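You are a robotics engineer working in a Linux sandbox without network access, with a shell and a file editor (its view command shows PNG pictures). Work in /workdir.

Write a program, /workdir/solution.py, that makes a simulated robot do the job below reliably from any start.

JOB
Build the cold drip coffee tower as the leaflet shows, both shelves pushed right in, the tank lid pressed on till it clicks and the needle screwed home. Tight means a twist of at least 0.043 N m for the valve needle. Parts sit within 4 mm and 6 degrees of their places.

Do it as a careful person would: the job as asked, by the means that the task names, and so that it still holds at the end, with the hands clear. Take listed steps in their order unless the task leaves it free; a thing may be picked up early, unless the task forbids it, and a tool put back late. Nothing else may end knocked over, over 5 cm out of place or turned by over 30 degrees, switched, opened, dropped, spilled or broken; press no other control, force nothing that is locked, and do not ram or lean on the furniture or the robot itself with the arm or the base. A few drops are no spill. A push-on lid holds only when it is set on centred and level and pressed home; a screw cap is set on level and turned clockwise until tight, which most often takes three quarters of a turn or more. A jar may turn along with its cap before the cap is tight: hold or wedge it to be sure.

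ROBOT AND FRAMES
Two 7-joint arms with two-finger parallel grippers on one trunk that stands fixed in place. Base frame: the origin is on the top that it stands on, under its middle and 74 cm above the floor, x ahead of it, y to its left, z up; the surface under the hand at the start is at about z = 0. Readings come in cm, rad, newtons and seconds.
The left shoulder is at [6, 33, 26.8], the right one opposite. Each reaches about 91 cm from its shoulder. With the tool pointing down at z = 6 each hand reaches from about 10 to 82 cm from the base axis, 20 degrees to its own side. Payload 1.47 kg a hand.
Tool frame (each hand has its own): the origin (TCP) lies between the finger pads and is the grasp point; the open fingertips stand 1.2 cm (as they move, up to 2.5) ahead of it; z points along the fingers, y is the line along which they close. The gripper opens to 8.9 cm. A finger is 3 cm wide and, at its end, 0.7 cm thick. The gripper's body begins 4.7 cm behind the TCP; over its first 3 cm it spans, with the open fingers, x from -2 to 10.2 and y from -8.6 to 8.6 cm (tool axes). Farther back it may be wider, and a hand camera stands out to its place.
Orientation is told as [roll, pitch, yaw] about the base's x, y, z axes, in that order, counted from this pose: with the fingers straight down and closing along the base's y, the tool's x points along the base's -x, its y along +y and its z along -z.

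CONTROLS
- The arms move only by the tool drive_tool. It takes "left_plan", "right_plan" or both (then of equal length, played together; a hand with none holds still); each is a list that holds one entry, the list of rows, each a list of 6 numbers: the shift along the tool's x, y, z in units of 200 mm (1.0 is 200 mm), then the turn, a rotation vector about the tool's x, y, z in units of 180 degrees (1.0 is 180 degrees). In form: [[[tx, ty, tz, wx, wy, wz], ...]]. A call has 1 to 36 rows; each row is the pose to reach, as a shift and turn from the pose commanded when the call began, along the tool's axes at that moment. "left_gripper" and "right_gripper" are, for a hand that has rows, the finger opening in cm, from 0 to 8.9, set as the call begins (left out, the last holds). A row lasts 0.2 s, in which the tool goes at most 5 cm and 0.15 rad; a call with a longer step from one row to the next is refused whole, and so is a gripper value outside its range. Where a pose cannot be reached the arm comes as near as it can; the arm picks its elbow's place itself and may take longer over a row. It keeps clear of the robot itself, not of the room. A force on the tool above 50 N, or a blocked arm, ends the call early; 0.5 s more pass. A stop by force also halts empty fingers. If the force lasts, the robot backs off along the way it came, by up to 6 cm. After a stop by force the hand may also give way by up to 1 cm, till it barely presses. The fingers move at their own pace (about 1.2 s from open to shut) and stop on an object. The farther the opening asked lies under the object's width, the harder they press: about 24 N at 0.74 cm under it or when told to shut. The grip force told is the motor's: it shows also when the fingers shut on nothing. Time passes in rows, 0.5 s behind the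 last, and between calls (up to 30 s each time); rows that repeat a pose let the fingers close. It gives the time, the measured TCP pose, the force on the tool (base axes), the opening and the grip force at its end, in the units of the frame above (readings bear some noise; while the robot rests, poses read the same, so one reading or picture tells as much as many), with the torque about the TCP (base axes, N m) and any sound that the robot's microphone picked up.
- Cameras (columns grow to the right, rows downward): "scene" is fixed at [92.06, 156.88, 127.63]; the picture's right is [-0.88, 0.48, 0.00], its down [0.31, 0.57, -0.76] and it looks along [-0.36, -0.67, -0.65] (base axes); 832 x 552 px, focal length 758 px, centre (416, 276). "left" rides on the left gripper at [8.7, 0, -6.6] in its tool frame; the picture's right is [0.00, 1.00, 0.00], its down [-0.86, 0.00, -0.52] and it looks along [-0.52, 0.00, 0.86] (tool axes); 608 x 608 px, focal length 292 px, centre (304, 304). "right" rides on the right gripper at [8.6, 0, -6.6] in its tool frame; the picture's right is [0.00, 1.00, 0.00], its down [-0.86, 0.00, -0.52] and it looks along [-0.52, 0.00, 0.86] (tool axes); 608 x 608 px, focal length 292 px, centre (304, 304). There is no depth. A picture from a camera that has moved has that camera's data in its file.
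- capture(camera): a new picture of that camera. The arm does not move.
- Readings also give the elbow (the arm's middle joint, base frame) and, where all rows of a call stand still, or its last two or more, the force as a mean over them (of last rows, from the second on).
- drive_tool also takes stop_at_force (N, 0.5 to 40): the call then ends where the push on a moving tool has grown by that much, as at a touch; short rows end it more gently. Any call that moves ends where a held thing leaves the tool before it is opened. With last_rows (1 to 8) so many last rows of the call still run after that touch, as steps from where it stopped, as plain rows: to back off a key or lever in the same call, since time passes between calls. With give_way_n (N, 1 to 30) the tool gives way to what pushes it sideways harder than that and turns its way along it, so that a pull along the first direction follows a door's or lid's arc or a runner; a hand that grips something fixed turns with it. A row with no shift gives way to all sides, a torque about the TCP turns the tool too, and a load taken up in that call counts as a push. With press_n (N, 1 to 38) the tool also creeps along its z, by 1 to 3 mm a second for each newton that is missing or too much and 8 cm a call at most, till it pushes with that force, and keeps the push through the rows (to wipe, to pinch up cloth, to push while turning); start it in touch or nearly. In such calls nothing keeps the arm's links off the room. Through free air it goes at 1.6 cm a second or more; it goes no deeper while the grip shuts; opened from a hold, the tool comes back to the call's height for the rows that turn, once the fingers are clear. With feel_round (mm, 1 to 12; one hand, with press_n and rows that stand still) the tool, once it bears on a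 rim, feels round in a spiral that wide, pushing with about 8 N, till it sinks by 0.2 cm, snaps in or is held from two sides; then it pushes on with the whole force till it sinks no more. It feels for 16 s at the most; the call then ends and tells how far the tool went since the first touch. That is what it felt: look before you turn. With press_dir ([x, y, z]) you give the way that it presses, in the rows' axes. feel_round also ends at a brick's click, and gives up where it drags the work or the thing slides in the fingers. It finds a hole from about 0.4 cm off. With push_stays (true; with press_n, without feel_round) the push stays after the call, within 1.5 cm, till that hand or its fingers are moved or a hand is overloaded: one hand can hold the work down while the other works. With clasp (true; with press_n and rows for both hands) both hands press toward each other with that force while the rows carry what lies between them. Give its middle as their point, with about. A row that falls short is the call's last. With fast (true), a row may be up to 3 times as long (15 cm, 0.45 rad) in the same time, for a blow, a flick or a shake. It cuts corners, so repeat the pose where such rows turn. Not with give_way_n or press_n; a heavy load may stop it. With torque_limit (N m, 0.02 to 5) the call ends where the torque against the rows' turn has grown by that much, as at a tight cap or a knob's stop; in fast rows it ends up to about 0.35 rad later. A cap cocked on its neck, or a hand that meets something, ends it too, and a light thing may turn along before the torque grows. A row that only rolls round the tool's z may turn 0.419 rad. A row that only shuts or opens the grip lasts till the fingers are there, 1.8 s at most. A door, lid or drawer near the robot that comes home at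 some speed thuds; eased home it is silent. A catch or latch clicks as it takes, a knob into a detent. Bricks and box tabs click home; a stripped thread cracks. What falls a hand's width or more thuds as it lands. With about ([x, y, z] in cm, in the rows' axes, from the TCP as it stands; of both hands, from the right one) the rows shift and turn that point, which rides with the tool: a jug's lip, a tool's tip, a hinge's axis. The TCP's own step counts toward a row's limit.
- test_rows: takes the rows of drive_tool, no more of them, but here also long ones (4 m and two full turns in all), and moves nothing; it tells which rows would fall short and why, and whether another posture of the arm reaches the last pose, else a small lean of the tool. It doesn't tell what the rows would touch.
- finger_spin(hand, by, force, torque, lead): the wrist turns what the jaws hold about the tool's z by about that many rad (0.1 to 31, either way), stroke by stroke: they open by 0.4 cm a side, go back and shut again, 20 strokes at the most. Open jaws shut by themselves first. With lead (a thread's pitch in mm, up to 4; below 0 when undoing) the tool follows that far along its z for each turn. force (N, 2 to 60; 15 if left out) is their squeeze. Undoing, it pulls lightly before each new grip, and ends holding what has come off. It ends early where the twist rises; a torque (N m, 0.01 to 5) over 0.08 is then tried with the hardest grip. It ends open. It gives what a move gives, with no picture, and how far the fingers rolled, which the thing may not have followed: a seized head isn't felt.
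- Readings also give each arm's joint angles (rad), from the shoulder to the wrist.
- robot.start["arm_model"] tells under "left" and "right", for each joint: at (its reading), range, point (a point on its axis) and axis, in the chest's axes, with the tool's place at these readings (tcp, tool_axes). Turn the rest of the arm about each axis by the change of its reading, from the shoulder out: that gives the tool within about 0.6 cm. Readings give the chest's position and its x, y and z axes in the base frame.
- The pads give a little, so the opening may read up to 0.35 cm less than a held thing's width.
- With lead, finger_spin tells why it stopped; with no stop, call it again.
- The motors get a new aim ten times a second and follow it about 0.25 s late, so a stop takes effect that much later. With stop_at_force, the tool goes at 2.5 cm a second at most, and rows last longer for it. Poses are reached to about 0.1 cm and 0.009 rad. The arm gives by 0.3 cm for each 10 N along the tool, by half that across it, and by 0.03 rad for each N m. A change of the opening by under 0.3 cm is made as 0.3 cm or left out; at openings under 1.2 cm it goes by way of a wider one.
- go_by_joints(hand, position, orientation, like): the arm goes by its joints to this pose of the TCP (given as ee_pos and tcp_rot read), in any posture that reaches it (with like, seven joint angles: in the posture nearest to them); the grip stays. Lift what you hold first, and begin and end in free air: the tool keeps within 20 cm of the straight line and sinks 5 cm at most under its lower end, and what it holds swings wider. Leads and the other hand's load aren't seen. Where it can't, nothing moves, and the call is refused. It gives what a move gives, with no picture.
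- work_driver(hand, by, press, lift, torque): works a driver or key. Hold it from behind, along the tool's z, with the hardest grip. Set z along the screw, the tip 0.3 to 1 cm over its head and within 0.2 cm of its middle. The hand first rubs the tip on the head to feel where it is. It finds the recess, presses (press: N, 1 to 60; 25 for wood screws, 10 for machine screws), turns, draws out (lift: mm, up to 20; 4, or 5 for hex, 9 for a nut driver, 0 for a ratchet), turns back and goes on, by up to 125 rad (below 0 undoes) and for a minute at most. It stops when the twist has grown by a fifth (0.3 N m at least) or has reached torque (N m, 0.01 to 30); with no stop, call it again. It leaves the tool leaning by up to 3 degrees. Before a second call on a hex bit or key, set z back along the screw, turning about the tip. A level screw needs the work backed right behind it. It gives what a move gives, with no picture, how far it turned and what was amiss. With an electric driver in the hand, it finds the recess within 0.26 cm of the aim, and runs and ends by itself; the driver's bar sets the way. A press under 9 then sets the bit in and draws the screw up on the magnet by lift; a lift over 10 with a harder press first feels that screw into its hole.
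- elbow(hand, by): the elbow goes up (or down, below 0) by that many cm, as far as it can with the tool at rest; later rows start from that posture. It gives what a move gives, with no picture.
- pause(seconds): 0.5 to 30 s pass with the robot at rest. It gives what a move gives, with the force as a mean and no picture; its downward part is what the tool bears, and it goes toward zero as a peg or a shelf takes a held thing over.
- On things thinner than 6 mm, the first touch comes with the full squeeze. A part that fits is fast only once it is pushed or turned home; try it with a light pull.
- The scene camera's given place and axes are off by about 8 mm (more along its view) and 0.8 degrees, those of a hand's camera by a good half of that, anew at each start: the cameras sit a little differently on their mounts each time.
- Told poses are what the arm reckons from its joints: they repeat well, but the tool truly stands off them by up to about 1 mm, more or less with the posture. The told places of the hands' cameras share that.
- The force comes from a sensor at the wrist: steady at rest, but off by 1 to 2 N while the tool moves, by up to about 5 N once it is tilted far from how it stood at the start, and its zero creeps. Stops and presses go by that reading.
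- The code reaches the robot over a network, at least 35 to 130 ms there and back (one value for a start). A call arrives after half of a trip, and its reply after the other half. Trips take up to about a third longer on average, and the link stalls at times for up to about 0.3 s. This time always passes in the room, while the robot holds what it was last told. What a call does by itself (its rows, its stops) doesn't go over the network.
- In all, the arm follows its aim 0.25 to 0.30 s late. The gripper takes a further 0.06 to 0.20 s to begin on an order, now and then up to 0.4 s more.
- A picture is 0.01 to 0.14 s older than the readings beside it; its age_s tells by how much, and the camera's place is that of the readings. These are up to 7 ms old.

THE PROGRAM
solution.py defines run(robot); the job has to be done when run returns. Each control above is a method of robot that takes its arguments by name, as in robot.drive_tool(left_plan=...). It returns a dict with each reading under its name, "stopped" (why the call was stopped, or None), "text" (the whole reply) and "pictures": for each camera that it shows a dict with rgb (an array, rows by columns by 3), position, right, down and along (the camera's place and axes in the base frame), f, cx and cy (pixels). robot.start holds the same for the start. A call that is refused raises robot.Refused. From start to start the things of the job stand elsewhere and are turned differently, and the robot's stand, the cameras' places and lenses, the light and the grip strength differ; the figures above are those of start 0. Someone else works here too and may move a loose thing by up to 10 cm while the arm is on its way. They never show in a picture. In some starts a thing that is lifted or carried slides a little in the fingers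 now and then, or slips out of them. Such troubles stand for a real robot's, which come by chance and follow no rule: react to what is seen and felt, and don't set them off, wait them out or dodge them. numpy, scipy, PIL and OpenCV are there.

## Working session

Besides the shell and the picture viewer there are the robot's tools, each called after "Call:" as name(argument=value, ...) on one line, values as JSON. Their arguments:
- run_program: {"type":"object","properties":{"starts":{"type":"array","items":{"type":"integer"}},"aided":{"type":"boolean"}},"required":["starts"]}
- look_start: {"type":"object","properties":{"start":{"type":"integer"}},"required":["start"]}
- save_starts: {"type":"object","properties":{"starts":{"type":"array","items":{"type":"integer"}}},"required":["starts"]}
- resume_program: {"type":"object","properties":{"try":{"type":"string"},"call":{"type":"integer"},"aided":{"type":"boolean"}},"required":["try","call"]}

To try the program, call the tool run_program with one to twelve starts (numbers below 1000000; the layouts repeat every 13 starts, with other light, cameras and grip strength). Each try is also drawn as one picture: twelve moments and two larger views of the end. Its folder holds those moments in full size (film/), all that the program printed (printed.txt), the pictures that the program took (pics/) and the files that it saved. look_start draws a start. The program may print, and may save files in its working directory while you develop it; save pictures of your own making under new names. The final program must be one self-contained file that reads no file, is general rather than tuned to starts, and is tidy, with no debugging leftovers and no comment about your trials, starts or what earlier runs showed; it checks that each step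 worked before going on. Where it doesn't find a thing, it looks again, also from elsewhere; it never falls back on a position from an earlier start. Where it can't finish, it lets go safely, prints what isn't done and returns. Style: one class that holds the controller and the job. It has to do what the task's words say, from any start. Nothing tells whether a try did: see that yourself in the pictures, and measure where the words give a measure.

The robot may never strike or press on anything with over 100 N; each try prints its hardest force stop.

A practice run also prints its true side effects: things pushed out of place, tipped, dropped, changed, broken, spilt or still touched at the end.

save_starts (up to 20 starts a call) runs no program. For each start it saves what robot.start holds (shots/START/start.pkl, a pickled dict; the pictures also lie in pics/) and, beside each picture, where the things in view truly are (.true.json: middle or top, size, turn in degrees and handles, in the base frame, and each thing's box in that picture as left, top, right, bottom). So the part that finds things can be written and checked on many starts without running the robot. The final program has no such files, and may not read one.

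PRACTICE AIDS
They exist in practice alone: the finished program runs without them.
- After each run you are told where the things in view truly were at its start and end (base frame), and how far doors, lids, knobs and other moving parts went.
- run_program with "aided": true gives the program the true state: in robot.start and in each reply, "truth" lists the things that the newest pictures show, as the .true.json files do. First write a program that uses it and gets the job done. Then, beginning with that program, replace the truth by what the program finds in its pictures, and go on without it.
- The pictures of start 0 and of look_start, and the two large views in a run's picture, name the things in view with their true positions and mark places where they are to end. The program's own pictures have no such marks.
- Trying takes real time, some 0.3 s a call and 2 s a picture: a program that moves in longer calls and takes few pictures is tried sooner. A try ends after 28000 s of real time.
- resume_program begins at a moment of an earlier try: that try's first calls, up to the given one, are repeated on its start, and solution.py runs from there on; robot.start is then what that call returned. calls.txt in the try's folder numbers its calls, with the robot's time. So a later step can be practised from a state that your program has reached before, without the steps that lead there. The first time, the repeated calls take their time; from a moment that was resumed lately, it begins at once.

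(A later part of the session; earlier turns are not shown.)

```bash
cd /workdir; ls; ls dev; wc -l dev/*.py; cat dev/core.py
```

```text
dev
dev_old1
dev_old2
dev_old3
pics
runs
shots
solution.py
start0
__pycache__
all.sh
cal.py
core.py
dbg.py
drop.py
ed.py
exp.py
fake.py
fallen.py
fitdev.py
full.py
job.py
k.py
layouts.pkl
lib.py
mont.py
mounts011.pkl
offline.py
ortho.py
ov.py
see.py
st_at_needle.pkl
st_at_needle031.pkl
st_basket.pkl
st_basket_held.pkl
st_carafe.pkl
st_collar.pkl
st_collar_held.pkl
st_firstupright.pkl
st_firstupright_held.pkl
st_glass.pkl
st_glass_held.pkl
st_lid.pkl
st_lid028.pkl
st_lid_held.pkl
st_lowershelf.pkl
st_lowershelf_held.pkl
st_needle_held.pkl
st_needle_held029.pkl
st_needle_in.pkl
st_needle_in030.pkl
st_nozzle.pkl
st_nozzle_held.pkl
st_plate.pkl
st_plate023.pkl
st_plate_held.pkl
st_pressed.pkl
st_ring.pkl
st_ring_held.pkl
st_secondupright.pkl
st_secondupright_held.pkl
st_survey.pkl
st_survey1.pkl
st_tank.pkl
st_tank_held.pkl
st_uppershelf.pkl
st_uppershelf_held.pkl
surv.py
    26 dev/cal.py
   432 dev/core.py
    68 dev/dbg.py
    27 dev/drop.py
     7 dev/ed.py
    73 dev/exp.py
    76 dev/fake.py
    21 dev/fallen.py
    78 dev/fitdev.py
     5 dev/full.py
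   775 dev/job.py
    10 dev/k.py
   105 dev/lib.py
    14 dev/mont.py
    36 dev/offline.py
    11 dev/ortho.py
    38 dev/ov.py
   403 dev/see.py
    26 dev/surv.py
  2231 total
import numpy as np
from scipy.spatial import ConvexHull
from scipy.spatial.transform import Rotation

UP = np.array([0.0, 0.0, 1.0])
TOOL_DOWN = np.diag([-1.0, 1.0, -1.0])
HANDS = ("left", "right")
FULL_OPEN = 8.9
TURNS = np.arange(12) * np.pi / 6
JOINT_BOUNDS = np.array([(-3.0, -1.2, -2.0, 0.3, -3.2, -1.7, -3.2), (3.0, 1.9, 2.0, 3.2, 3.2, 3.0, 3.2)])

MAST = np.array([(0, 0, 3, 6.0), (0, 0, 10, 5.0), (-9, 0, 11, 3.5)]
                + [(-1 - 19 * t, 0, 12 + 76 * t, 3.0) for t in np.linspace(0, 1.2, 20)])


def unit(v):
    v = np.asarray(v, float)
    return v / np.linalg.norm(v, axis=-1, keepdims=True)


def heading(angle):
    return np.array([np.cos(angle), np.sin(angle), 0.0])


def frame(position=(0, 0, 0), rotation=np.eye(3)):
    pose = np.eye(4)
    pose[:3, :3], pose[:3, 3] = rotation, position
    return pose


def spin(axis, angle):
    return Rotation.from_euler(axis, angle).as_matrix()


def standing(position, yaw=0.0):
    return frame(position, spin("z", yaw))


def tool_pose(position, yaw, lean=0.0):
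    """Fingers down, the camera toward yaw + pi; a positive lean lifts the camera's side."""
    return frame(position, spin("z", yaw) @ spin("y", lean) @ TOOL_DOWN)


def shifted(pose, offset):
    return frame(offset) @ pose


def apply(pose, points):
    return np.asarray(points, float) @ pose[:3, :3].T + pose[:3, 3]


def yaw_of(pose):
    return np.arctan2(pose[1, 0], pose[0, 0])


def tip_length(opening):
    """How far the fingertips stand ahead of the TCP."""
    return np.sqrt(5.5 ** 2 - (opening / 2 - 0.9) ** 2) - 3.0


def hand_balls(opening):
    """Spheres (x, y, z, radius) that cover the hand, in the tool frame."""
    half, tip = opening / 2, tip_length(opening)
    side = [(x, half + 0.45, tip - 0.6, 0.6) for x in (-0.95, 0, 0.95)]
    side += [(x, half + 0.75, tip - z, 0.85) for x in (-0.7, 0.7) for z in (1.8, 3.2, 4.6)]
    side += [(0, half + 2.5, tip - 6, 1.2), (0, 4.5 + 0.72 * half, -4.7 - 0.4 * half, 1.2),
             (0, 3, -6.8, 2.5), (0, 2.1, -10, 3.1)]
    middle = [(0, 0, -6.8, 2.5), (0, 0, -13.5, 4.4), (9.1, 0, -7.7, 2.0),
              (6.6, 0, -9.6, 0.9), (4.9, 0, -10.7, 0.9), (-4.2, 0.7, -9.4, 1.5), (-4.2, -0.7, -9.4, 1.5), (-4.2, 0, -11.2, 1.9)]
    return np.array(side + [(x, -y, z, r) for x, y, z, r in side] + middle)


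def solid(pose, centre, half, radius=0.0):
    """A box with half sizes `half`, widened by `radius` in its x-y plane."""
    return np.r_[apply(pose, centre), np.linalg.inv(pose[:3, :3]).T.ravel(), half, radius]


def distance_to(solids, points):
    """Signed distance from each point to the nearest solid."""
    points = np.asarray(points)
    nearest = np.full(points.shape[:-1], 1e3)
    for s in solids:
        d = np.abs((points - s[:3]) @ s[3:12].reshape(3, 3)) - s[12:15]
        flat = (np.hypot(np.maximum(d[..., 0], 0), np.maximum(d[..., 1], 0))
                + np.minimum(np.maximum(d[..., 0], d[..., 1]), 0) - s[15])
        nearest = np.minimum(nearest, np.hypot(np.maximum(flat, 0), np.maximum(d[..., 2], 0))
                             + np.minimum(np.maximum(flat, d[..., 2]), 0))
    return nearest


def ball_gap(a, b):
    """Least gap between two sets of spheres, for each posture."""
    d = np.linalg.norm(a[..., :, None, :3] - b[..., None, :, :3], axis=-1)
    return (d - a[..., :, None, 3] - b[..., None, :, 3]).min(axis=(-1, -2))


class OutOfReach(RuntimeError):
    """The hand cannot get to where it is wanted."""


class Core:
    def __init__(self, robot):
        self.robot = robot
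        self.state = dict(robot.start)
        self.rng = np.random.default_rng(0)
        self.chains = {hand: self.read_chain(hand) for hand in HANDS}
        self.aims = {hand: self.measured(hand) for hand in HANDS}
        self.hand = "left"
        self.things = {}
        self.astray = {}
        self.held = None
        self.load = np.zeros((0, 4))
        self.room = self.leeway = None
        self.shunned = []
        self.sounds = ""

    # ---- readings ----

    def call(self, control, **arguments):
        reply = getattr(self.robot, control)(**arguments)
        self.state.update(reply)
        self.sounds += str(reply.get("heard") or "")
        if reply.get("stopped"):
            self.aims[self.hand] = self.measured()
            if self.held and "left the tool" in reply["stopped"]:
                self.lose()
        return reply

    def lose(self):
        """Notes that the held thing is gone, and where to look for it."""
        self.astray[self.held] = self.measured()[:3, 3] * [1, 1, 0]
        self.held, self.load = None, np.zeros((0, 4))
        raise RuntimeError("it slipped out of the fingers")

    def reading(self, name, hand=None):
        return np.array(self.state[f"{hand or self.hand}_{name}"], float)

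    def measured(self, hand=None):
        turn = Rotation.from_euler("xyz", self.reading("tcp_rot", hand)).as_matrix()
        return frame(self.reading("ee_pos", hand), turn @ TOOL_DOWN)

    @property
    def aim(self):
        return self.aims[self.hand]

    # ---- kinematics ----

    def read_chain(self, hand):
        model = self.state["arm_model"][hand]
        chest = frame(self.state["chest position"], np.transpose(self.state["chest axes"]))
        axes = unit(model["axis"]) @ chest[:3, :3].T
        tool = frame(model["tcp"], Rotation.from_matrix(np.transpose(model["tool_axes"])).as_matrix())
        low, high = np.clip(np.transpose(model["range"]), *JOINT_BOUNDS)
        return dict(at=np.array(model["at"]), low=low, high=high, axes=axes, tool=chest @ tool,
                    points=apply(chest, model["point"]), side=np.sign(axes[0, 2]),
                    cross=np.cross(np.eye(3), axes[:, None]))

    def forward(self, q, hand=None):
        """Tool poses, joint points and joint axes for an array of postures."""
        chain = self.chains[hand or self.hand]
        change = (np.atleast_2d(q) - chain["at"])[..., None, None]
        cross = chain["cross"]
        turns = np.eye(3) + np.sin(change) * cross + (1 - np.cos(change)) * (cross @ cross)
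        pose = np.tile(np.eye(4), (len(turns), 1, 1))
        points, axes = np.zeros((2, len(turns), 7, 3))
        for j in range(7):
            points[:, j] = pose[:, :3, :3] @ chain["points"][j] + pose[:, :3, 3]
            axes[:, j] = pose[:, :3, :3] @ chain["axes"][j]
            pose[:, :3, :3] = pose[:, :3, :3] @ turns[:, j]
            pose[:, :3, 3] = points[:, j] - pose[:, :3, :3] @ chain["points"][j]
        return pose @ chain["tool"], points, axes

    def inverse(self, goals, q, rounds):
        """Moves each posture by least joint motion to its goal; tells which got there."""
        chain = self.chains[self.hand]
        q = np.array(q, float)
        for _ in range(rounds):
            poses, points, axes = self.forward(q)
            turn = Rotation.from_matrix(goals[:, :3, :3] @ poses[:, :3, :3].transpose(0, 2, 1))
            error = np.c_[(goals[:, :3, 3] - poses[:, :3, 3]) / 25, turn.as_rotvec()]
            levers = np.cross(axes, poses[:, None, :3, 3] - points) / 25
            jacobian = np.concatenate([levers, axes], axis=2)
            normal = jacobian.transpose(0, 2, 1) @ jacobian + 1e-3 * np.eye(6)
            step = (jacobian @ np.linalg.solve(normal, error[..., None]))[..., 0]
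            q += step / np.maximum(1, np.abs(step).max(axis=1, keepdims=True) / 0.4)
            q[:, 4::2] = (q[:, 4::2] + np.pi) % (2 * np.pi) - np.pi
            q[:, :4] = np.clip(q[:, :4], chain["low"][:4], chain["high"][:4])
        inside = np.all((q > chain["low"] + 0.07) & (q < chain["high"] - 0.07), axis=1)
        return q, inside & (np.linalg.norm(error, axis=1) < 4e-3)

    def arm_balls(self, q, hand=None):
        """Tool poses, and spheres over the arm: seven up to the upper arm, the elbow, the rest."""
        poses, p, a = self.forward(q, hand)
        side = self.chains[hand or self.hand]["side"]
        shoulder, upper, elbow, wrist = p[:, 0], p[:, 2] - p[:, 0], p[:, 3], p[:, 4]
        fore, back = -side * a[:, 4], -poses[:, :3, 2]
        balls = [(shoulder - 22 * UP, 5.8), (shoulder - 15 * UP, 5.2), (shoulder - 8 * UP, 5.2),
                 (shoulder, 5.4), (shoulder + 7.5 * side * a[:, 1], 5.4),
                 (shoulder + 0.27 * upper + 6 * side * a[:, 1], 5.4),
                 (shoulder + 0.5 * upper + side * a[:, 1], 5.4), (shoulder + 0.75 * upper, 5.2),
                 (elbow, 5.4), (elbow - 6.5 * side * a[:, 3], 5.4),
                 (wrist + 28 * fore - 4 * side * a[:, 3], 5.4), (wrist + 21 * fore, 5.0),
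                 (wrist + 14 * fore, 5.0), (wrist + 7 * fore - 4 * side * a[:, 5], 4.5),
                 (wrist - 5 * side * a[:, 5], 4.8), (wrist + side * a[:, 5], 4.6),
                 (poses[:, :3, 3] + 24.5 * back, 5.0), (poses[:, :3, 3] + 18.5 * back, 4.2)]
        return poses, np.stack([np.c_[c, np.full(len(c), r)] for c, r in balls], axis=1)

    # ---- keeping clear ----

    def obstacles(self, without=()):
        return [s for name, pose in self.things.items() if name not in without
                for s in self.solids_of(name, pose)]

    def carried_balls(self, poses, opening):
        local = np.vstack([hand_balls(opening), self.load])
        centres = local[:, :3] @ poses[:, :3, :3].transpose(0, 2, 1) + poses[:, None, :3, 3]
        return np.concatenate([centres, np.broadcast_to(local[:, 3:], centres.shape[:2] + (1,))], axis=2)

    def hand_gap(self, poses, opening, near=()):
        """Gap between the hand with its load and all things but those that it works on."""
        balls = self.carried_balls(poses, opening)
        return (distance_to(self.obstacles(near), balls[..., :3]) - balls[..., 3]).min(axis=1)

    def arm_gap(self, q, opening):
        """Gap between the arm and the things, the table, the walls and the rest of the robot."""
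        other = HANDS[self.hand == "left"]
        other_pose, other_arm = self.arm_balls(self.reading("joint angles", other), other)
        other_hand = hand_balls(FULL_OPEN)
        fixed = np.vstack([MAST, other_arm[0], np.c_[apply(other_pose[0], other_hand[:, :3]), other_hand[:, 3]]])
        poses, arm = self.arm_balls(q)
        outer = np.concatenate([arm[:, 12:], self.carried_balls(poses, opening)], axis=1)
        links = arm[:, 6:]
        gaps = [(distance_to(self.obstacles(), arm[:, 4:, :3]) - arm[:, 4:, 3]).min(axis=1) - 0.5,
                (links[..., 2] - links[..., 3]).min(axis=1) - 1,
                ball_gap(links, fixed) - 1, ball_gap(outer, fixed) - 1, ball_gap(outer, arm[:, :8]) - 1.4]
        gaps += [20 * np.abs(q - posture).max(axis=1) - 3 for posture in self.shunned]
        gaps += [(leeway - balls[..., :2] @ self.room[:, :2].T - self.room[:, 2]).min(axis=(1, 2))
                 for balls, leeway in ((arm[:, 7:12], 2), (outer, self.leeway))]
        return np.min(gaps, axis=0)

    def mark_room(self):
        """The walls are not measured, so the elbows keep to the hull of places that are surely free."""
        spots = [chain["points"][0] + 11 * heading(a) for chain in self.chains.values()
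                 for a in TURNS]
        spots += [s[:3] + corner * s[12:15] @ s[3:12].reshape(3, 3).T for s in self.obstacles()
                  for corner in np.array([(1, 1, 0), (1, -1, 0), (-1, 1, 0), (-1, -1, 0)])]
        spots += [self.robot.start[f"{hand}_ee_pos"] for hand in HANDS] + [(36, 38, 0), (36, -38, 0)]
        self.room = ConvexHull(np.array(spots)[:, :2]).equations
        # The hand may go farther out, but not on the side to which the leaflet turns its back.
        back = unit(self.things["leaflet"][:2, 1]) if "leaflet" in self.things else np.zeros(2)
        self.leeway = np.where(self.room[:, :2] @ back > 0.3, 4.5, 11)

    def choose(self, routes, opening, near=(), costs=0.0, least=0.3):
        """Picks the best of some routes of tool poses; gives its index and first posture."""
        routes = np.array(routes)
        gaps = self.hand_gap(routes.reshape(-1, 4, 4), opening, near).reshape(routes.shape[:2]).min(axis=1)
        costs = costs + np.maximum(0, 2.5 - gaps) ** 2
        order = [i for i in np.argsort(costs) if gaps[i] > least]
        if not order:
            raise OutOfReach("there is no room for the hand")
        index, q = np.zeros(0, int), np.zeros((0, 7))
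        for attempt in range(7):
            fresh = self.rng.choice(order[:12 * (attempt + 1)], 300 - len(index))
            index, q = np.r_[index, fresh], np.r_[q, self.guesses(routes[fresh, 0])]
            q, cost = self.postures(routes[index], q, opening)
            cost += costs[index]
            ranked = np.argsort(cost)
            best = ranked[0]
            if cost[best] < (2.5, 4, 6, 12, 12, 12, 50)[attempt] + costs[order[0]]:
                return index[best], q[best]
            kept = np.tile(ranked[:15], 10)
            index, q = index[kept], q[kept] + 0.3 * self.rng.normal(size=(150, 7)) * (np.arange(150) >= 15)[:, None]
        raise OutOfReach("no free posture reaches there")

    def guesses(self, poses):
        """Random postures, some with the wrist turned over, from which to seek these poses."""
        chain = self.chains[self.hand]
        toward = poses[:, :2, 3] - chain["points"][0, :2]
        spread = self.rng.choice([0.15, 0.5, 1.0], (len(poses), 1)) * [1, 0.5, 1.2, 0.3, 1.4, 0.5, 0]
        q = [0, 0.1, 0, 1.8, 0, 1.2, 0] + spread * self.rng.normal(size=(len(poses), 7))
        q[:, 0] += chain["side"] * np.arctan2(toward[:, 1], toward[:, 0])
        q[1::4, 4:6] = self.rng.uniform((-3, -1), (3, 0), (len(q[1::4]), 2))
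        q[::10] = self.reading("joint angles")
        return q

    def postures(self, routes, guesses, opening):
        """The posture near each guess at which its route begins, and the cost of going on from there."""
        chain, now = self.chains[self.hand], self.reading("joint angles")
        first, good = self.inverse(routes[:, 0], guesses, 30)
        q, cost = first.copy(), np.where(good, 0.0, 1e4)
        for poses in routes.transpose(1, 0, 2, 3):
            alive = np.flatnonzero(cost < 1e4)
            if not len(alive):
                break
            moved, good = self.inverse(poses[alive], q[alive], 6)
            good &= np.abs(moved - q[alive]).max(axis=1) < 1.0
            gap = self.arm_gap(moved, opening)
            slack = np.minimum(moved - chain["low"], chain["high"] - moved).min(axis=1)
            strain = (0.4 * np.maximum(0, 3.5 - gap) ** 2 + 100 * (gap < 0.8) + 8 * np.maximum(0, 0.4 - slack)
                      + 4 * np.maximum(0, 1.0 - moved[:, 3]) + 0.5 * np.abs(moved[:, [2, 4]]).sum(axis=1)
                      + 4 * np.maximum(0, 0.35 - np.abs(moved[:, 5])) + 4 * (moved[:, 5] < 0))
            cost[alive] = np.where(good, np.maximum(cost[alive], strain), 1e4)
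            q[alive] = moved
        return first, cost + 0.15 * np.abs(first - now).sum(axis=1) + (8 if self.held else 2) * (first[:, 5] * now[5] < 0)

    def gaps_along(self, a, b):
        """Tool poses and gaps along the straight way between two postures."""
        q = np.linspace(a, b, int(np.abs(b - a).max() / 0.04) + 2)
        opening = float(self.reading("opening"))
        poses = self.forward(q)[0]
        balls = self.carried_balls(poses, opening)
        return q, poses, np.min([self.arm_gap(q, opening) + 1, self.hand_gap(poses, opening),
                                 (balls[..., 2] - balls[..., 3]).min(axis=1) - 5.5], axis=0)

    def find_way(self, start, goal, sway):
        """Postures with free straight ways between them, on which the tool tilts by `sway` at most."""
        ends = [min(2.5, gap - 0.2 * abs(gap)) for gap in (self.gaps_along(q, q)[2][0] for q in (start, goal))]
        ups = self.forward([start, goal])[0][:, 2, :3]
        sway += np.arccos(min(1, ups[0] @ ups[1])) / 2

        def reach(a, b):
            """How far the straight way from a to b is free."""
            q, poses, gaps = self.gaps_along(a, b)
            need = np.min([np.full(len(q), 2.5)] + [end + 5 * np.abs(q - at).max(axis=1)
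                                                   for end, at in zip(ends, (start, goal))], axis=0)
            free = (gaps >= np.where(need > 0, need, need - 1)) & ((poses[:, 2, :3] @ ups.T).max(axis=1) > np.cos(sway))
            return b if free.all() else q[max(0, free.argmin() - 2)]

        def grow(tree, target):
            way = min(tree, key=lambda w: np.abs(w[-1] - target).sum())
            new = reach(way[-1], target)
            if np.abs(new - way[-1]).max() > 0.1 or new is target:
                tree.append(way + [new])
                return tree[-1]
            return None

        if reach(start, goal) is goal:
            return [start, goal]
        trees, spread = ([[start]], [[goal]]), np.linspace(0.15, 1.1, 1200)[:, None]
        targets = start + (goal - start) * np.clip(self.rng.uniform(-0.3, 1.3, (len(spread), 1)), 0, 1)
        poses = self.forward(targets)[0]
        level = Rotation.from_rotvec(np.cross(poses[:, :3, :3] @ unit(ups.sum(axis=0)), UP))
        poses[::2, :3, :3] = (level.as_matrix() @ poses[:, :3, :3])[::2]
        poses[:, :3, 3] += spread * (self.rng.normal(size=(len(spread), 3)) * [16, 16, 10] + 10 * UP)
        targets, good = self.inverse(poses, targets + 0.6 * spread * self.rng.normal(size=targets.shape), 12)
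        for attempt, target in enumerate(targets[good & (self.arm_gap(targets, FULL_OPEN) > 1.5)]):
            mine = grow(trees[attempt % 2], target)
            theirs = mine and grow(trees[1 - attempt % 2], mine[-1])
            if theirs and theirs[-1] is mine[-1]:
                way = theirs + mine[-2::-1] if attempt % 2 else mine + theirs[-2::-1]
                short = [0]
                while short[-1] < len(way) - 1:
                    short.append(next(j for j in range(len(way) - 1, short[-1], -1)
                                      if j == short[-1] + 1 or reach(way[short[-1]], way[j]) is way[j]))
                return [way[j] for j in short]
        return None

    # ---- moving ----

    def travel(self, way):
        """Goes through some postures in legs that keep near their straight lines; tells whether it could."""
        legs = list(zip(way, way[1:]))
        while legs:
            a, b = legs.pop(0)
            poses = self.forward(np.linspace(a, b, 15))[0]
            path = poses[:, :3, 3]
            stray = path - np.linspace(path[0], path[-1], 15)
            straight = np.linalg.norm(stray, axis=1).max() < 12 and path[:, 2].min() > path[[0, -1], 2].min() - 3
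            if straight and self.take_posture(b):
                continue
            if np.abs(b - a).max() < 0.6 and straight:
                self.shunned.append(b)
                return False
            legs[:0] = [(a, (a + b) / 2), ((a + b) / 2, b)]
        return True

    def take_posture(self, q):
        """Goes to a posture by the joints; tells whether the robot found a way."""
        pose = self.forward(q)[0][0]
        angles = Rotation.from_matrix(pose[:3, :3] @ TOOL_DOWN).as_euler("xyz")
        try:
            reply = self.call("go_by_joints", hand=self.hand, position=pose[:3, 3].tolist(),
                              orientation=angles.tolist(), like=q.tolist())
        except self.robot.Refused:
            return False
        if reply["stopped"]:
            raise RuntimeError(f"the arm was stopped on its way: {reply['stopped']}")
        self.aims[self.hand] = pose
        return True

    def go(self, routes, opening, near=(), costs=0.0, least=0.3):
        """Goes round all known things to the first pose of the best route; gives that route's index."""
        costs, self.shunned = costs + np.zeros(len(routes)), []
        for sway in (0.3, 0.5, 1.9, 1.9, 1.9):
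            index, posture = self.choose(routes, opening, near, costs, least)
            now = self.reading("joint angles")
            way = self.find_way(now, posture, 1.9 if now[5] * posture[5] < 0 else sway + 0.6 * (not self.held))
            if way and self.travel(way):
                return index
            costs[index] += 3
        raise OutOfReach("no free way leads there")

    def line(self, goal, step=3.0, opening=None, hold=0, **limits):
        """Drives the tool straight to a pose; tells whether one of the limits stopped it on the way."""
        while True:
            start = self.aim
            change = np.linalg.inv(start) @ goal
            shift, turn = change[:3, 3], Rotation.from_matrix(change[:3, :3]).as_rotvec()
            count = int(max(np.linalg.norm(shift) / step, np.linalg.norm(turn) / min(0.12, step / 10))) + 1
            parts = np.minimum(np.arange(1, min(count + hold, 36) + 1) / count, 1)
            rows = np.outer(parts, np.r_[shift / 20, turn / np.pi])
            arguments = {f"{self.hand}_plan": [rows.tolist()], **limits}
            if opening is not None:
                arguments[f"{self.hand}_gripper"] = float(opening)
            reply = self.call("drive_tool", **arguments)
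            stopped, done = reply["stopped"] or "", parts[-1]
            if "left the tool" in stopped:
                continue
            if "short by" in reply["text"] or stopped and not limits:
                self.aims[self.hand] = self.measured()
                raise (RuntimeError if stopped else OutOfReach)(f"the tool fell short of its pose {stopped}")
            if stopped:
                if "on the row's line" not in stopped or not shift.any():
                    return True
                done = (np.linalg.inv(start) @ self.measured())[:3, 3] @ shift / (shift @ shift)
            self.aims[self.hand] = start @ frame(shift * done, Rotation.from_rotvec(turn * done).as_matrix())
            if stopped or done == 1:
                return bool(stopped)

    def grip(self, opening):
        self.line(self.aim, opening=opening)
        return float(self.reading("opening"))
```

```bash
cd /workdir; cat dev/see.py
```

```text
from functools import lru_cache

import cv2
from core import *

# Colours against the table top: log brightness, log red/green, log blue/green, and their spreads.
COLOURS = {
    "table": (-0.08, 0.0, 0.0, 0.19, 0.018, 0.02),
    "glass": (0.05, -0.055, 0.0, 0.22, 0.02, 0.025),
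    "white": (0.5, 0.01, 0.0, 0.15, 0.03, 0.035),
    "paper": (0.35, 0.045, -0.07, 0.22, 0.02, 0.03),
    "slate": (-0.5, -0.018, 0.045, 0.16, 0.018, 0.022),
    "rubber": (-0.9, 0.02, 0.05, 0.28, 0.022, 0.028),
    "coffee": (-1.0, 0.11, -0.02, 0.3, 0.035, 0.035),
    "teal": (-0.2, -0.52, 0.03, 0.35, 0.16, 0.05),
    "blue": (-0.2, -0.23, 0.22, 0.3, 0.07, 0.07),
    "gold": (-0.15, 0.18, -0.78, 0.5, 0.13, 0.22),
    "brown": (-0.5, 0.22, -0.14, 0.25, 0.04, 0.05),
    "wood": (-0.15, 0.26, -0.37, 0.4, 0.045, 0.085),
}
LABELS = {name: i for i, name in enumerate([*COLOURS, "other", "hidden"])}
LABELS["coffee"] = LABELS["rubber"]


def disc(radius, bottom, top, x=0.0):
    return (x, 0, bottom, top, radius, radius, radius)


SOCKET = disc(0.8, 3.2, 4.5, 5.5)
# Each shape: its colour, its slabs and its holes, as x, y, bottom, top, half sizes, corner radius.
SHAPES = {
    "base": ("slate", [(0, 0, 0, 2.6, 8.49, 5.99, 0.8)],
             [disc(3.0, 1, 2.6), (-5.2, 0, 1, 2.6, 0.65, 2.05, 0), (5.2, 0, 1, 2.6, 0.65, 2.05, 0)]),
    "block": ("wood", [(0, 0, 0, 2.3, 8.5, 4, 0.8), SOCKET], []),
    "upright": ("wood", [(0, y, low, high, 0.6, half, 0.05) for y, low, high, half in (
        (0, 10.85, 21.3, 3), (0, 0, 1.7, 2), (0, 1.7, 9.7, 3), (1.95, 9.7, 10.85, 1.05), (1.95, 21.3, 22.45, 1.05),
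        (0, 22.45, 23.6, 3), (0, 23.6, 24.5, 2.1))], []),
    "shelf": ("wood", [(0, 0, 0, 1, 7.59, 2.99, 0.5), (0, -4.2, 0, 1, 1.39, 1.99, 0.5)],
              [disc(2.06, -1, 1), (-5.2, 2.4, -1, 1, 0.65, 1.6, 0), (5.2, 2.4, -1, 1, 0.65, 1.6, 0)]),
    "carafe": ("glass", [disc(2.88, 0, 7.2)], [disc(2.68, 1, 7.2)]),
    "ring": ("white", [disc(2.88, 0.8, 1.7), disc(2.52, 0, 0.8)], [disc(2.05, 1, 1.7)]),
    "collar": ("rubber", [disc(2.59, 0.8, 1.8), disc(1.98, 0, 0.8)], [disc(1.65, 0, 1.8)]),
    "glass": ("glass", [disc(2.48, 1.6, 6.1), disc(1.52, 0, 1.6)], [disc(2.28, 2, 6.1)]),
    "basket": ("coffee", [disc(2.67, 3, 4), disc(2.13, 0, 3)], [disc(1.88, 3, 4)]),
    "plate": ("teal", [disc(2.4, 0.6, 0.9), disc(1.75, 0, 0.6), disc(0.65, 0.9, 2.4)], []),
    "nozzle": ("gold", [disc(2.59, 1.15, 2.3), disc(1.98, 0, 1.15)], [disc(1.65, 1, 2.3)]),
    "tank": ("blue", [disc(2.88, 1.1, 7.1), disc(1.52, 0, 1.1)], [disc(2.68, 2, 7.1)]),
    "lid": ("brown", [disc(2.89, 0.7, 1.6), disc(2.55, 0, 0.7)], [disc(0.4, 0, 1.6)]),
    "needle": ("gold", [disc(1.18, 7, 8.5), disc(0.25, 0.5, 7)], []),
    "leaflet": ("paper", [(0, 0, -0.3, 0, 21, 14.85, 0.05)], []),
}
RACK_SLOTS = (0.0, -5.5)
SHAPES["rack"] = ("wood", SHAPES["block"][1] + [(x, 0, 2.3, 25.1, 0.6, 3, 0.05) for x in RACK_SLOTS], [])
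CLEAR = ("carafe", "glass", "tank")
AT_REST = {"needle": frame((7.67, 0, 0.21), spin("y", -1.43)), "leaflet": frame((0, 0, 13.6), spin("x", 1.04))}
# The tilts, in degrees, at which a part that has fallen over may come to rest.
FALLS = {**dict.fromkeys(("carafe", "ring", "collar", "glass", "nozzle", "tank", "lid"), (90, 180)),
         "basket": (78, 180), "plate": (143,), "upright": (90, -90)}
# Further colours in which bare metal and glass may show, by kind and by whether it has fallen over.
ALIKE = {("needle", False): ["wood"], ("basket", True): ["table", "slate", "glass"],
         ("carafe", True): ["white"], ("glass", True): ["white"]}
CAMERA = frame((8.65, 0, -6.57), spin("y", -0.543) @ spin("z", np.pi / 2))
ON_TABLE = np.array([1.0, 1.0, 0, 0, 0, 0.1])


def kind_of(name):
    return name.split()[-1]


def layer_of(kind):
    return "print" if kind == "leaflet" else "labels"


def apart(a, b):
    return np.linalg.norm(a[:2, 3] - b[:2, 3])


def nudge(change):
    return frame(change[:3], Rotation.from_rotvec(change[3:]).as_matrix())


def solids(slabs, pose=np.eye(4)):
    return [solid(pose, (x, y, (low + high) / 2), (half_x - r, half_y - r, (high - low) / 2), r)
            for x, y, low, high, half_x, half_y, r in slabs]


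@lru_cache(None)
def outline(slab, spacing):
    """Points round a slab's footprint, and their outward normals."""
    def steps(length):
        count = round(length / spacing)
        return (np.arange(count) + 0.5) / max(count, 1)

    x, y, _, _, half_x, half_y, radius = slab
    inner, rows = np.array([half_x - radius, half_y - radius, 0]), []
    for k, signs in enumerate([(1, 1, 0), (-1, 1, 0), (-1, -1, 0), (1, -1, 0)]):
        corner, side = inner * signs + (x, y, 0), 2 * inner[k % 2]
        rows += [(corner, heading((k + t) * np.pi / 2)) for t in steps(radius * np.pi / 2)]
        rows += [(corner + t * side * heading((k + 2) * np.pi / 2), heading((k + 1) * np.pi / 2)) for t in steps(side)]
    centres, normals = np.reshape(rows, (-1, 2, 3)).transpose(1, 0, 2)
    return centres + radius * normals, normals


def in_material(kind, points):
    _, slabs, holes = SHAPES[kind]
    return (distance_to(solids(slabs), points) < 0) & (distance_to(solids(holes), points) > 0)


@lru_cache(None)
def rims(kind):
    """Points and tangents of a shape's level edges."""
    _, slabs, holes = SHAPES[kind]
    edges = []
    for slab, level, outward in ([(s, k, 1) for s in slabs for k in (2, 3)] + [(h, 3, -1) for h in holes]):
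        points, normals = outline(slab, {"leaflet": 1.0, "upright": 0.12}.get(kind, 0.25))
        points, out, away = points + slab[level] * UP, 0.05 * outward * normals, 0.05 * UP * (2 * level - 5)
        sharp = in_material(kind, points - out - away) & ~in_material(kind, points + out - away)
        sharp &= ~in_material(kind, points - out + away)
        edges.append(np.c_[points, np.cross(UP, normals)][sharp])
    return np.vstack(edges)


def edges_from(kind, eye):
    """A shape's level edges and its upright outlines, as seen from a point in its own frame."""
    edges = [rims(kind)]
    for slab in SHAPES[kind][1]:
        points = outline(slab, 0.04)[0]
        bearing = np.angle(((points - eye) @ [1, 1j, 0]) / ((points.mean(axis=0) - eye) @ [1, 1j, 0]))
        if np.ptp(bearing) < 3:
            edges += [[np.r_[points[i] + z * UP, UP]] for i in (bearing.argmin(), bearing.argmax())
                      for z in np.arange(slab[2] + 0.25, slab[3] - 0.2, 0.3)]
    return np.vstack(edges)


def height_of(name):
    return max(slab[3] for slab in SHAPES[kind_of(name)][1])


def waist_of(kind):
    """The middle of a shape's first slab, which is its widest."""
    return UP * np.mean(SHAPES[kind][1][0][2:4])


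def resting(kind, fall=0):
    """The pose of a thing on the table as it is meant to stand, or else tipped by some degrees."""
    if not fall:
        return AT_REST.get(kind, np.eye(4))
    turn = spin("y", np.radians(fall))
    corners = [(side * slab[4], 0, z) for slab in SHAPES[kind][1] for side in (1, -1) for z in slab[2:4]]
    return frame((-turn[0, 2] * height_of(kind) / 2, 0, -min(corners @ turn[2])), turn)


@lru_cache(None)
def probes(kind, fall=0):
    """Points where a resting shape shows its colours, those colours, and points just clear of it."""
    colour, slabs, holes = SHAPES[kind]
    rest = resting(kind, fall)
    if kind == "basket":
        colour, slabs, holes = ("white", slabs, holes) if fall else (colour, [disc(1.8, 3.7, 4)], [])
    elif kind in ("ring", "collar", "plate", "nozzle", "lid"):
        slabs = slabs[:1]
    pick, inside, colours = np.random.default_rng(0).choice, [], []
    for slab in slabs:
        size, height = max(slab[4:6]), slab[3] - slab[2]
        points, normals = outline(slab, size / 5)
        inset = size if slab == SOCKET or size < 0.3 else 3.3 if kind == "leaflet" else min(0.15 * size, 0.8, *slab[4:6])
        within = np.vstack([points - inset * normals + z * UP
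                            for z in np.linspace(slab[3] - 0.1, slab[2] + 0.1, int(height / 1.2) + 1)])
        within = within[(distance_to(solids(holes), within) > 0) | (kind in CLEAR)]
        inside += list(pick(within, 48 // len(slabs)))
        colours += [LABELS["gold" if slab == SOCKET else colour]] * (48 // len(slabs))
    level = apply(rest, waist_of(kind))[2]
    grid = np.mgrid[-20:20:0.3, -20:20:0.3, level:level + 1].reshape(3, -1).T
    around = grid[np.abs(distance_to(solids(SHAPES[kind][1], rest), grid) - min(0.6 + 0.65 * level, 3)) < 0.2]
    if kind == "leaflet":
        around = apply(rest, points + 3.2 * normals)
    return apply(rest, inside), np.array(colours), pick(around, 32)


def label_colours(rgb):
    logs = np.log(cv2.GaussianBlur(rgb.astype(np.float32), (0, 0), 1.0) + 8)
    tint = np.dstack([logs.mean(axis=2), logs[..., 0] - logs[..., 1], logs[..., 2] - logs[..., 1]])
    table, spread = np.array([4.9, 0.01, -0.05], np.float32), np.array([0.45, 0.15, 0.15])
    for shrink in (1, 0.5, 0.2):
        grey = np.all(np.abs(tint[:450:4, ::4] - table) < spread * [1, shrink, shrink], axis=2)
        table = np.median(tint[:450:4, ::4][grey], axis=0) if grey.any() else table
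    tint -= table
    coarse = tint[::4, ::4]
    grey = np.all(np.abs(coarse) < [0.45, 0.025, 0.025], axis=2).astype(np.float32)
    light = cv2.GaussianBlur(grey * coarse[..., 0], (0, 0), 8) / (cv2.GaussianBlur(grey, (0, 0), 8) + 0.05)
    tint[..., 0] -= cv2.resize(light, rgb.shape[1::-1])
    costs = [cv2.transform(((tint - c[:3]) / c[3:]) ** 2, np.full((1, 3), 0.5)) + np.log(c[3:].prod())
             for c in np.array(list(COLOURS.values()), np.float32)]
    nearest = np.argmin(costs + [np.full(rgb.shape[:2], 2.0, np.float32)], axis=0)
    return np.array(list(LABELS.values()), np.uint8)[nearest]


def label_print(rgb):
    """Labels as paper the wide patches that are dense with fine dark marks."""
    light = np.log(cv2.GaussianBlur(rgb.astype(np.float32), (0, 0), 0.7).mean(axis=2) + 8)
    ink = cv2.morphologyEx(light, cv2.MORPH_BLACKHAT, np.ones((7, 7))) > 0.15
    dense = (cv2.GaussianBlur(ink.astype(np.float32), (0, 0), 6) > 0.035).astype(np.uint8)
    return LABELS["paper"] * cv2.morphologyEx(dense, cv2.MORPH_OPEN, cv2.getStructuringElement(cv2.MORPH_ELLIPSE, (41, 41)))


def find_edges(image, pixels, normals, reach):
    """The distance to the clearest edge across each pixel, and that edge's contrast."""
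    steps = np.arange(-reach - 1, reach + 1.01, 0.25)
    profile = 0
    for aside in (-1, 0, 1):
        spots = (pixels + aside * normals[:, ::-1] * [-1, 1])[:, None] + steps[:, None] * normals[:, None]
        profile = profile + cv2.remap(image, spots.astype(np.float32), None, cv2.INTER_CUBIC) / 3
    contrast = np.linalg.norm(profile[:, 4:] - profile[:, :-4], axis=2)
    before, here, after = contrast[:, :-2], contrast[:, 1:-1], contrast[:, 2:]
    merit = (here >= after) * (here > before) * np.sqrt(here) * np.exp(-(steps[3:-3] / reach) ** 2 / 2)
    best = np.arange(len(pixels)), merit.argmax(axis=1)
    before, here, after, found = before[best], here[best], after[best], merit[best] > 0
    between = 0.125 * (before - after) / np.minimum(before - 2 * here + after, -1e-6)
    return (steps[3:-3][best[1]] + between) * found, here * found


class See(Core):
    def __init__(self, robot):
        super().__init__(robot)
        self.mounts = {"left": CAMERA, "right": CAMERA, "scene": np.eye(4)}
        self.hold = None

    def solids_of(self, name, pose):
        return solids(SHAPES[kind_of(name)][1], pose)

    # ---- seeing ----

    def look(self, camera=None):
        """A labelled picture from the working hand's camera, or from the one named."""
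        camera = camera or self.hand
        picture = self.call("capture", camera=camera)["pictures"][camera]
        rgb = np.ascontiguousarray(picture["rgb"])
        lab = cv2.cvtColor(rgb.astype(np.float32) / 255, cv2.COLOR_RGB2Lab)
        tool = self.measured(camera) if camera in HANDS else frame(
            picture["position"], Rotation.from_matrix(np.c_[picture["right"], picture["down"], picture["along"]]).as_matrix())
        view = dict(hand=camera, tool=tool, f=picture["f"], centre=np.array([picture["cx"], picture["cy"]]) - 0.5,
                    lab=cv2.GaussianBlur(lab, (0, 0), 0.7), labels=label_colours(rgb), print=label_print(rgb))
        view["sight"] = self.sight_of(view)
        view["labels"][view["sight"] < np.inf] = view["print"][view["sight"] < np.inf] = LABELS["hidden"]
        return view

    def sight_of(self, view):
        """How far the camera sees at each pixel before the robot is in the way."""
        camera, sight = self.camera(view), np.full(view["labels"].shape, np.inf, np.float32)
        covers, body = [], [MAST]
        for hand in HANDS:
            arm, balls = self.arm_balls(self.reading("joint angles", hand), hand)[1][0], hand_balls(self.reading("opening", hand))
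            balls[:, :3] = apply(self.measured(hand), balls[:, :3])
            if hand == view["hand"]:
                covers = [(0.0, balls[first + np.array(part)]) for first in (0, 13)
                          for part in (range(9), (5, 8, 9), (9, 10), (10, 11))]
                sight[int(view["centre"][1] + 0.78 * view["f"]):] = 0
            body += [arm[:12]] if hand == view["hand"] else [arm, balls]
        covers += [(np.linalg.norm(ball[:3] - camera[:3, 3]), ball[None]) for ball in np.vstack(body)]
        round_ball, drawn = unit(np.random.default_rng(0).normal(size=(150, 3))), sight.copy()
        for distance, balls in sorted(covers, key=lambda cover: -cover[0]):
            points = (balls[:, None, :3] + balls[:, None, 3:] * round_ball).reshape(-1, 3)
            points = points[(points - camera[:3, 3]) @ camera[:3, 2] > 1]
            if len(points):
                cv2.fillConvexPoly(drawn, cv2.convexHull(self.project(view, points).astype(np.int32)), distance)
        sight[:3] = sight[-3:] = sight[:, :3] = sight[:, -3:] = 0
        return np.minimum(sight, drawn)

    def camera(self, view):
        return view["tool"] @ self.mounts[view["hand"]]

    def project(self, view, points, camera=None):
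        camera = self.camera(view) if camera is None else camera
        local = (points - camera[:3, 3]) @ camera[:3, :3]
        return local[..., :2] / np.maximum(local[..., 2:], 0.01) * view["f"] + view["centre"]

    def sample(self, view, layer, points):
        pixels = np.clip(self.project(view, points) + 0.5, 0, np.array(view[layer].shape[::-1]) - 1).astype(int)
        return view[layer][pixels[..., 1], pixels[..., 0]]

    def visible_edges(self, view, name, pose):
        """Those edges of a thing, in its own frame, that nothing hides from the camera."""
        eye = self.camera(view)[:3, 3]
        edges = edges_from(kind_of(name), apply(np.linalg.inv(pose), eye))
        points = apply(pose, edges[:, :3])
        in_sight = self.sample(view, "sight", points) > np.linalg.norm(points - eye, axis=1)
        edges, points = edges[in_sight], points[in_sight]
        depths = np.r_[0.2, 0.4, np.arange(0.8, 32, 0.8)]
        rays = points[:, None] + np.minimum(depths, np.linalg.norm(eye - points, axis=1)[:, None])[..., None] \
            * unit(eye - points)[:, None]
        things = {other: at for other, at in self.things.items() if other not in CLEAR and apart(at, pose) < 35}
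        if self.held:
            things[self.held] = view["tool"] @ self.hold
        screens = [s for other, at in {**things, name: pose}.items() for s in self.solids_of(other, at)]
        return edges[np.all(distance_to(screens, rays) > -0.03, axis=1)]

    def fit(self, views, name, pose, slack, reach=0.5, pivot=None, mount_slack=np.zeros(6)):
        """Moves a pose, and if asked the camera's mount, till the thing's edges lie on those seen.

        Gives the pose, the mount and the share of the edges that were found.
        """
        pivot = standing(pose[:3, 3], yaw_of(pose)) if pivot is None else pivot
        slack, change = np.r_[slack, mount_slack], np.zeros(12)
        free = np.flatnonzero(slack)

        def moved(change):
            return pivot @ nudge(change[:6]) @ np.linalg.inv(pivot) @ pose

        def pixels(view, points, change):
            return self.project(view, apply(moved(change), points), self.camera(view) @ nudge(change[6:]))

        for stage, share in enumerate((1, 0.7, 0.5, 0.35, 0.2, 0.1, 0, 0)):
            if stage % 3 == 0:
                visible = [(view, self.visible_edges(view, name, moved(change))) for view in views]
                visible = [(view, edges) for view, edges in visible if len(edges) > 8]
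            if not visible:
                return pose, self.mounts[self.hand], 0.0
            rows = []
            for view, edges in visible:
                at = pixels(view, edges[:, :3], change)
                normals = unit(pixels(view, edges[:, :3] + 0.01 * edges[:, 3:], change) - at)[:, ::-1] * [-1, 1]
                distance = np.linalg.norm(apply(moved(change), edges[:, :3]) - self.camera(view)[:3, 3], axis=1)
                width = 1.5 + share * reach * view["f"] / np.median(distance)
                offsets, contrast = find_edges(view["lab"], at, normals, width)
                slopes = [((pixels(view, edges[:, :3], change + 1e-4 * np.eye(12)[j]) - at) * normals).sum(axis=1) / 1e-4
                          for j in free]
                rows.append(np.c_[offsets, contrast, np.full(len(at), width), np.transpose(slopes)])
            rows = np.vstack(rows)
            (offsets, contrast, width), slopes, step = rows[:, :3].T, rows[:, 3:], np.zeros(len(free))
            for _ in range(6):
                miss = offsets - slopes @ step
                weights = contrast ** 2 / (contrast ** 2 + 2) / (1 + (3 * miss / width) ** 2) ** 1.5 / width ** 2
                step = np.linalg.solve(slopes.T @ (slopes * weights[:, None]) + np.diag(slack[free] ** -2.0),
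                                       slopes.T @ (weights * offsets) - change[free] / slack[free] ** 2)
            change[free] += step
        found = np.mean((np.abs(miss) < 0.9) & (contrast > 1.2))
        return moved(change), self.mounts[self.hand] @ nudge(change[6:]), found

    def colour_match(self, views, kind, places, fall=0, level=0.0):
        """How well a thing resting at each place (x, y, yaw) suits the colours in each view."""
        inside, colours, around = probes(kind, fall)
        local = np.vstack([inside, around])
        flat = (places[:, :2] @ [1, 1j])[:, None] + np.exp(1j * places[:, 2:]) * (local @ [1, 1j, 0])
        points = np.dstack([flat.real, flat.imag, np.broadcast_to(local[:, 2] + level, flat.shape)])
        own, matches = colours[0], []
        for view in views:
            on, off = np.split(self.sample(view, layer_of(kind), points), [len(inside)], axis=1)
            hits = (on == colours) + 0.6 * np.isin(on, [LABELS[colour] for colour in ALIKE.get((kind, bool(fall)), ())])
            filled = hits.sum(axis=1) / (0.7 * (on != LABELS["hidden"]).sum(axis=1) + 0.3 * len(inside))
            matches.append(filled * ((off == LABELS["table"]).mean(axis=1) + 2 * (off != own).mean(axis=1)) / 3)
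        return np.array(matches)

    def search(self, views, name, near=None, fall=0):
        """The merit and the pose of the likeliest place for a thing on the table."""
        kind = kind_of(name)
        (inside, colours, _), rest = probes(kind, fall), resting(kind, fall)
        turned = kind not in FALLS or kind == "upright" or fall % 180 > 0
        others = [s for s in self.obstacles([name]) if s[2] - s[14] < 1.5]

        def allowed(places):
            centres = np.c_[places[:, :2], np.ones(len(places))]
            within = np.linalg.norm(centres[:, :2] - ((30, 0) if near is None else near[:2]), axis=1)
            return places[(within < (95 if near is None else 13)) & (distance_to(others, centres) > (1 if turned else 2.2))]

        places, seed = [np.zeros((0, 3))], colours.min()
        for view in views:
            pixels = np.argwhere(view[layer_of(kind)] == seed)[:, ::-1]
            if len(pixels):
                count, camera = (12000 if turned else 2500) * (1 if near is None else 2), self.camera(view)
                rays = np.c_[(self.rng.choice(pixels, count) - view["centre"]) / view["f"], np.ones(count)]
                rays, probe = rays @ camera[:3, :3].T, self.rng.choice(inside[colours == seed], count)
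                hits = camera[:3, 3] + rays * ((probe[:, 2] - camera[2, 3]) / np.minimum(rays[:, 2], -0.01))[:, None]
                yaws = self.rng.uniform(-np.pi, np.pi, count) * turned
                flat = hits @ [1, 1j, 0] - np.exp(1j * yaws) * (probe @ [1, 1j, 0])
                seeds = allowed(np.c_[flat.real, flat.imag, yaws])
                places.append(seeds[np.argsort(-self.colour_match([view], kind, seeds, fall)[0])[:400]])
        places = np.vstack(places)
        if not len(places):
            return 0.0, None
        for spread, keep in ((1.0, 24), (0.5, 12), (0.25, 8), (0.12, 5), (0, 3)):
            ranked, places = places[np.argsort(-(self.colour_match(views, kind, places, fall) ** 2).sum(axis=0))], []
            while len(ranked) and len(places) < keep:
                places.append(ranked[0])
                ranked = ranked[(np.linalg.norm(ranked[:, :2] - ranked[0, :2], axis=1) > 3)
                                | (np.cos(ranked[:, 2] - ranked[0, 2]) < 0.8)]
            if spread:
                jitter = self.rng.normal(size=(80, 1, 3)) * spread * [1, 1, 0.12 * turned]
                places = allowed((np.reshape(places, (-1, 3)) + jitter * (np.arange(80) > 0)[:, None, None]).reshape(-1, 3))
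        best = 0.0, None
        if turned and kind in FALLS:
            # Colours tell little about which way a fallen part points.
            places = [place + (0, 0, np.pi) for place in places[1:]] + places[1:] + [places[0] + (0, 0, a) for a in TURNS]
        for place in places:
            pose, matches = standing((*place[:2], 0), place[2]), self.colour_match(views, kind, place[None], fall)[:, 0]
            shown = [np.mean(self.sample(view, "sight", apply(pose, inside)) == np.inf) > 0.7 for view in views]
            chosen = [i for i in np.argsort(-matches)[:3] if shown[i] or matches[i] == matches.max()]
            fitted, _, found = self.fit([views[i] for i in chosen], name, pose @ rest, ON_TABLE * [1, 1, 1, 1, 1, 2 * turned],
                                        2.5 if kind == "leaflet" else 1.0 if fall else 0.6, pose)
            pose = fitted @ np.linalg.inv(rest)
            merit = found * self.colour_match(views, kind, np.array([[*pose[:2, 3], yaw_of(pose)]]), fall)[chosen].mean()
            if merit > best[0]:
                best = merit, fitted
        return best
```

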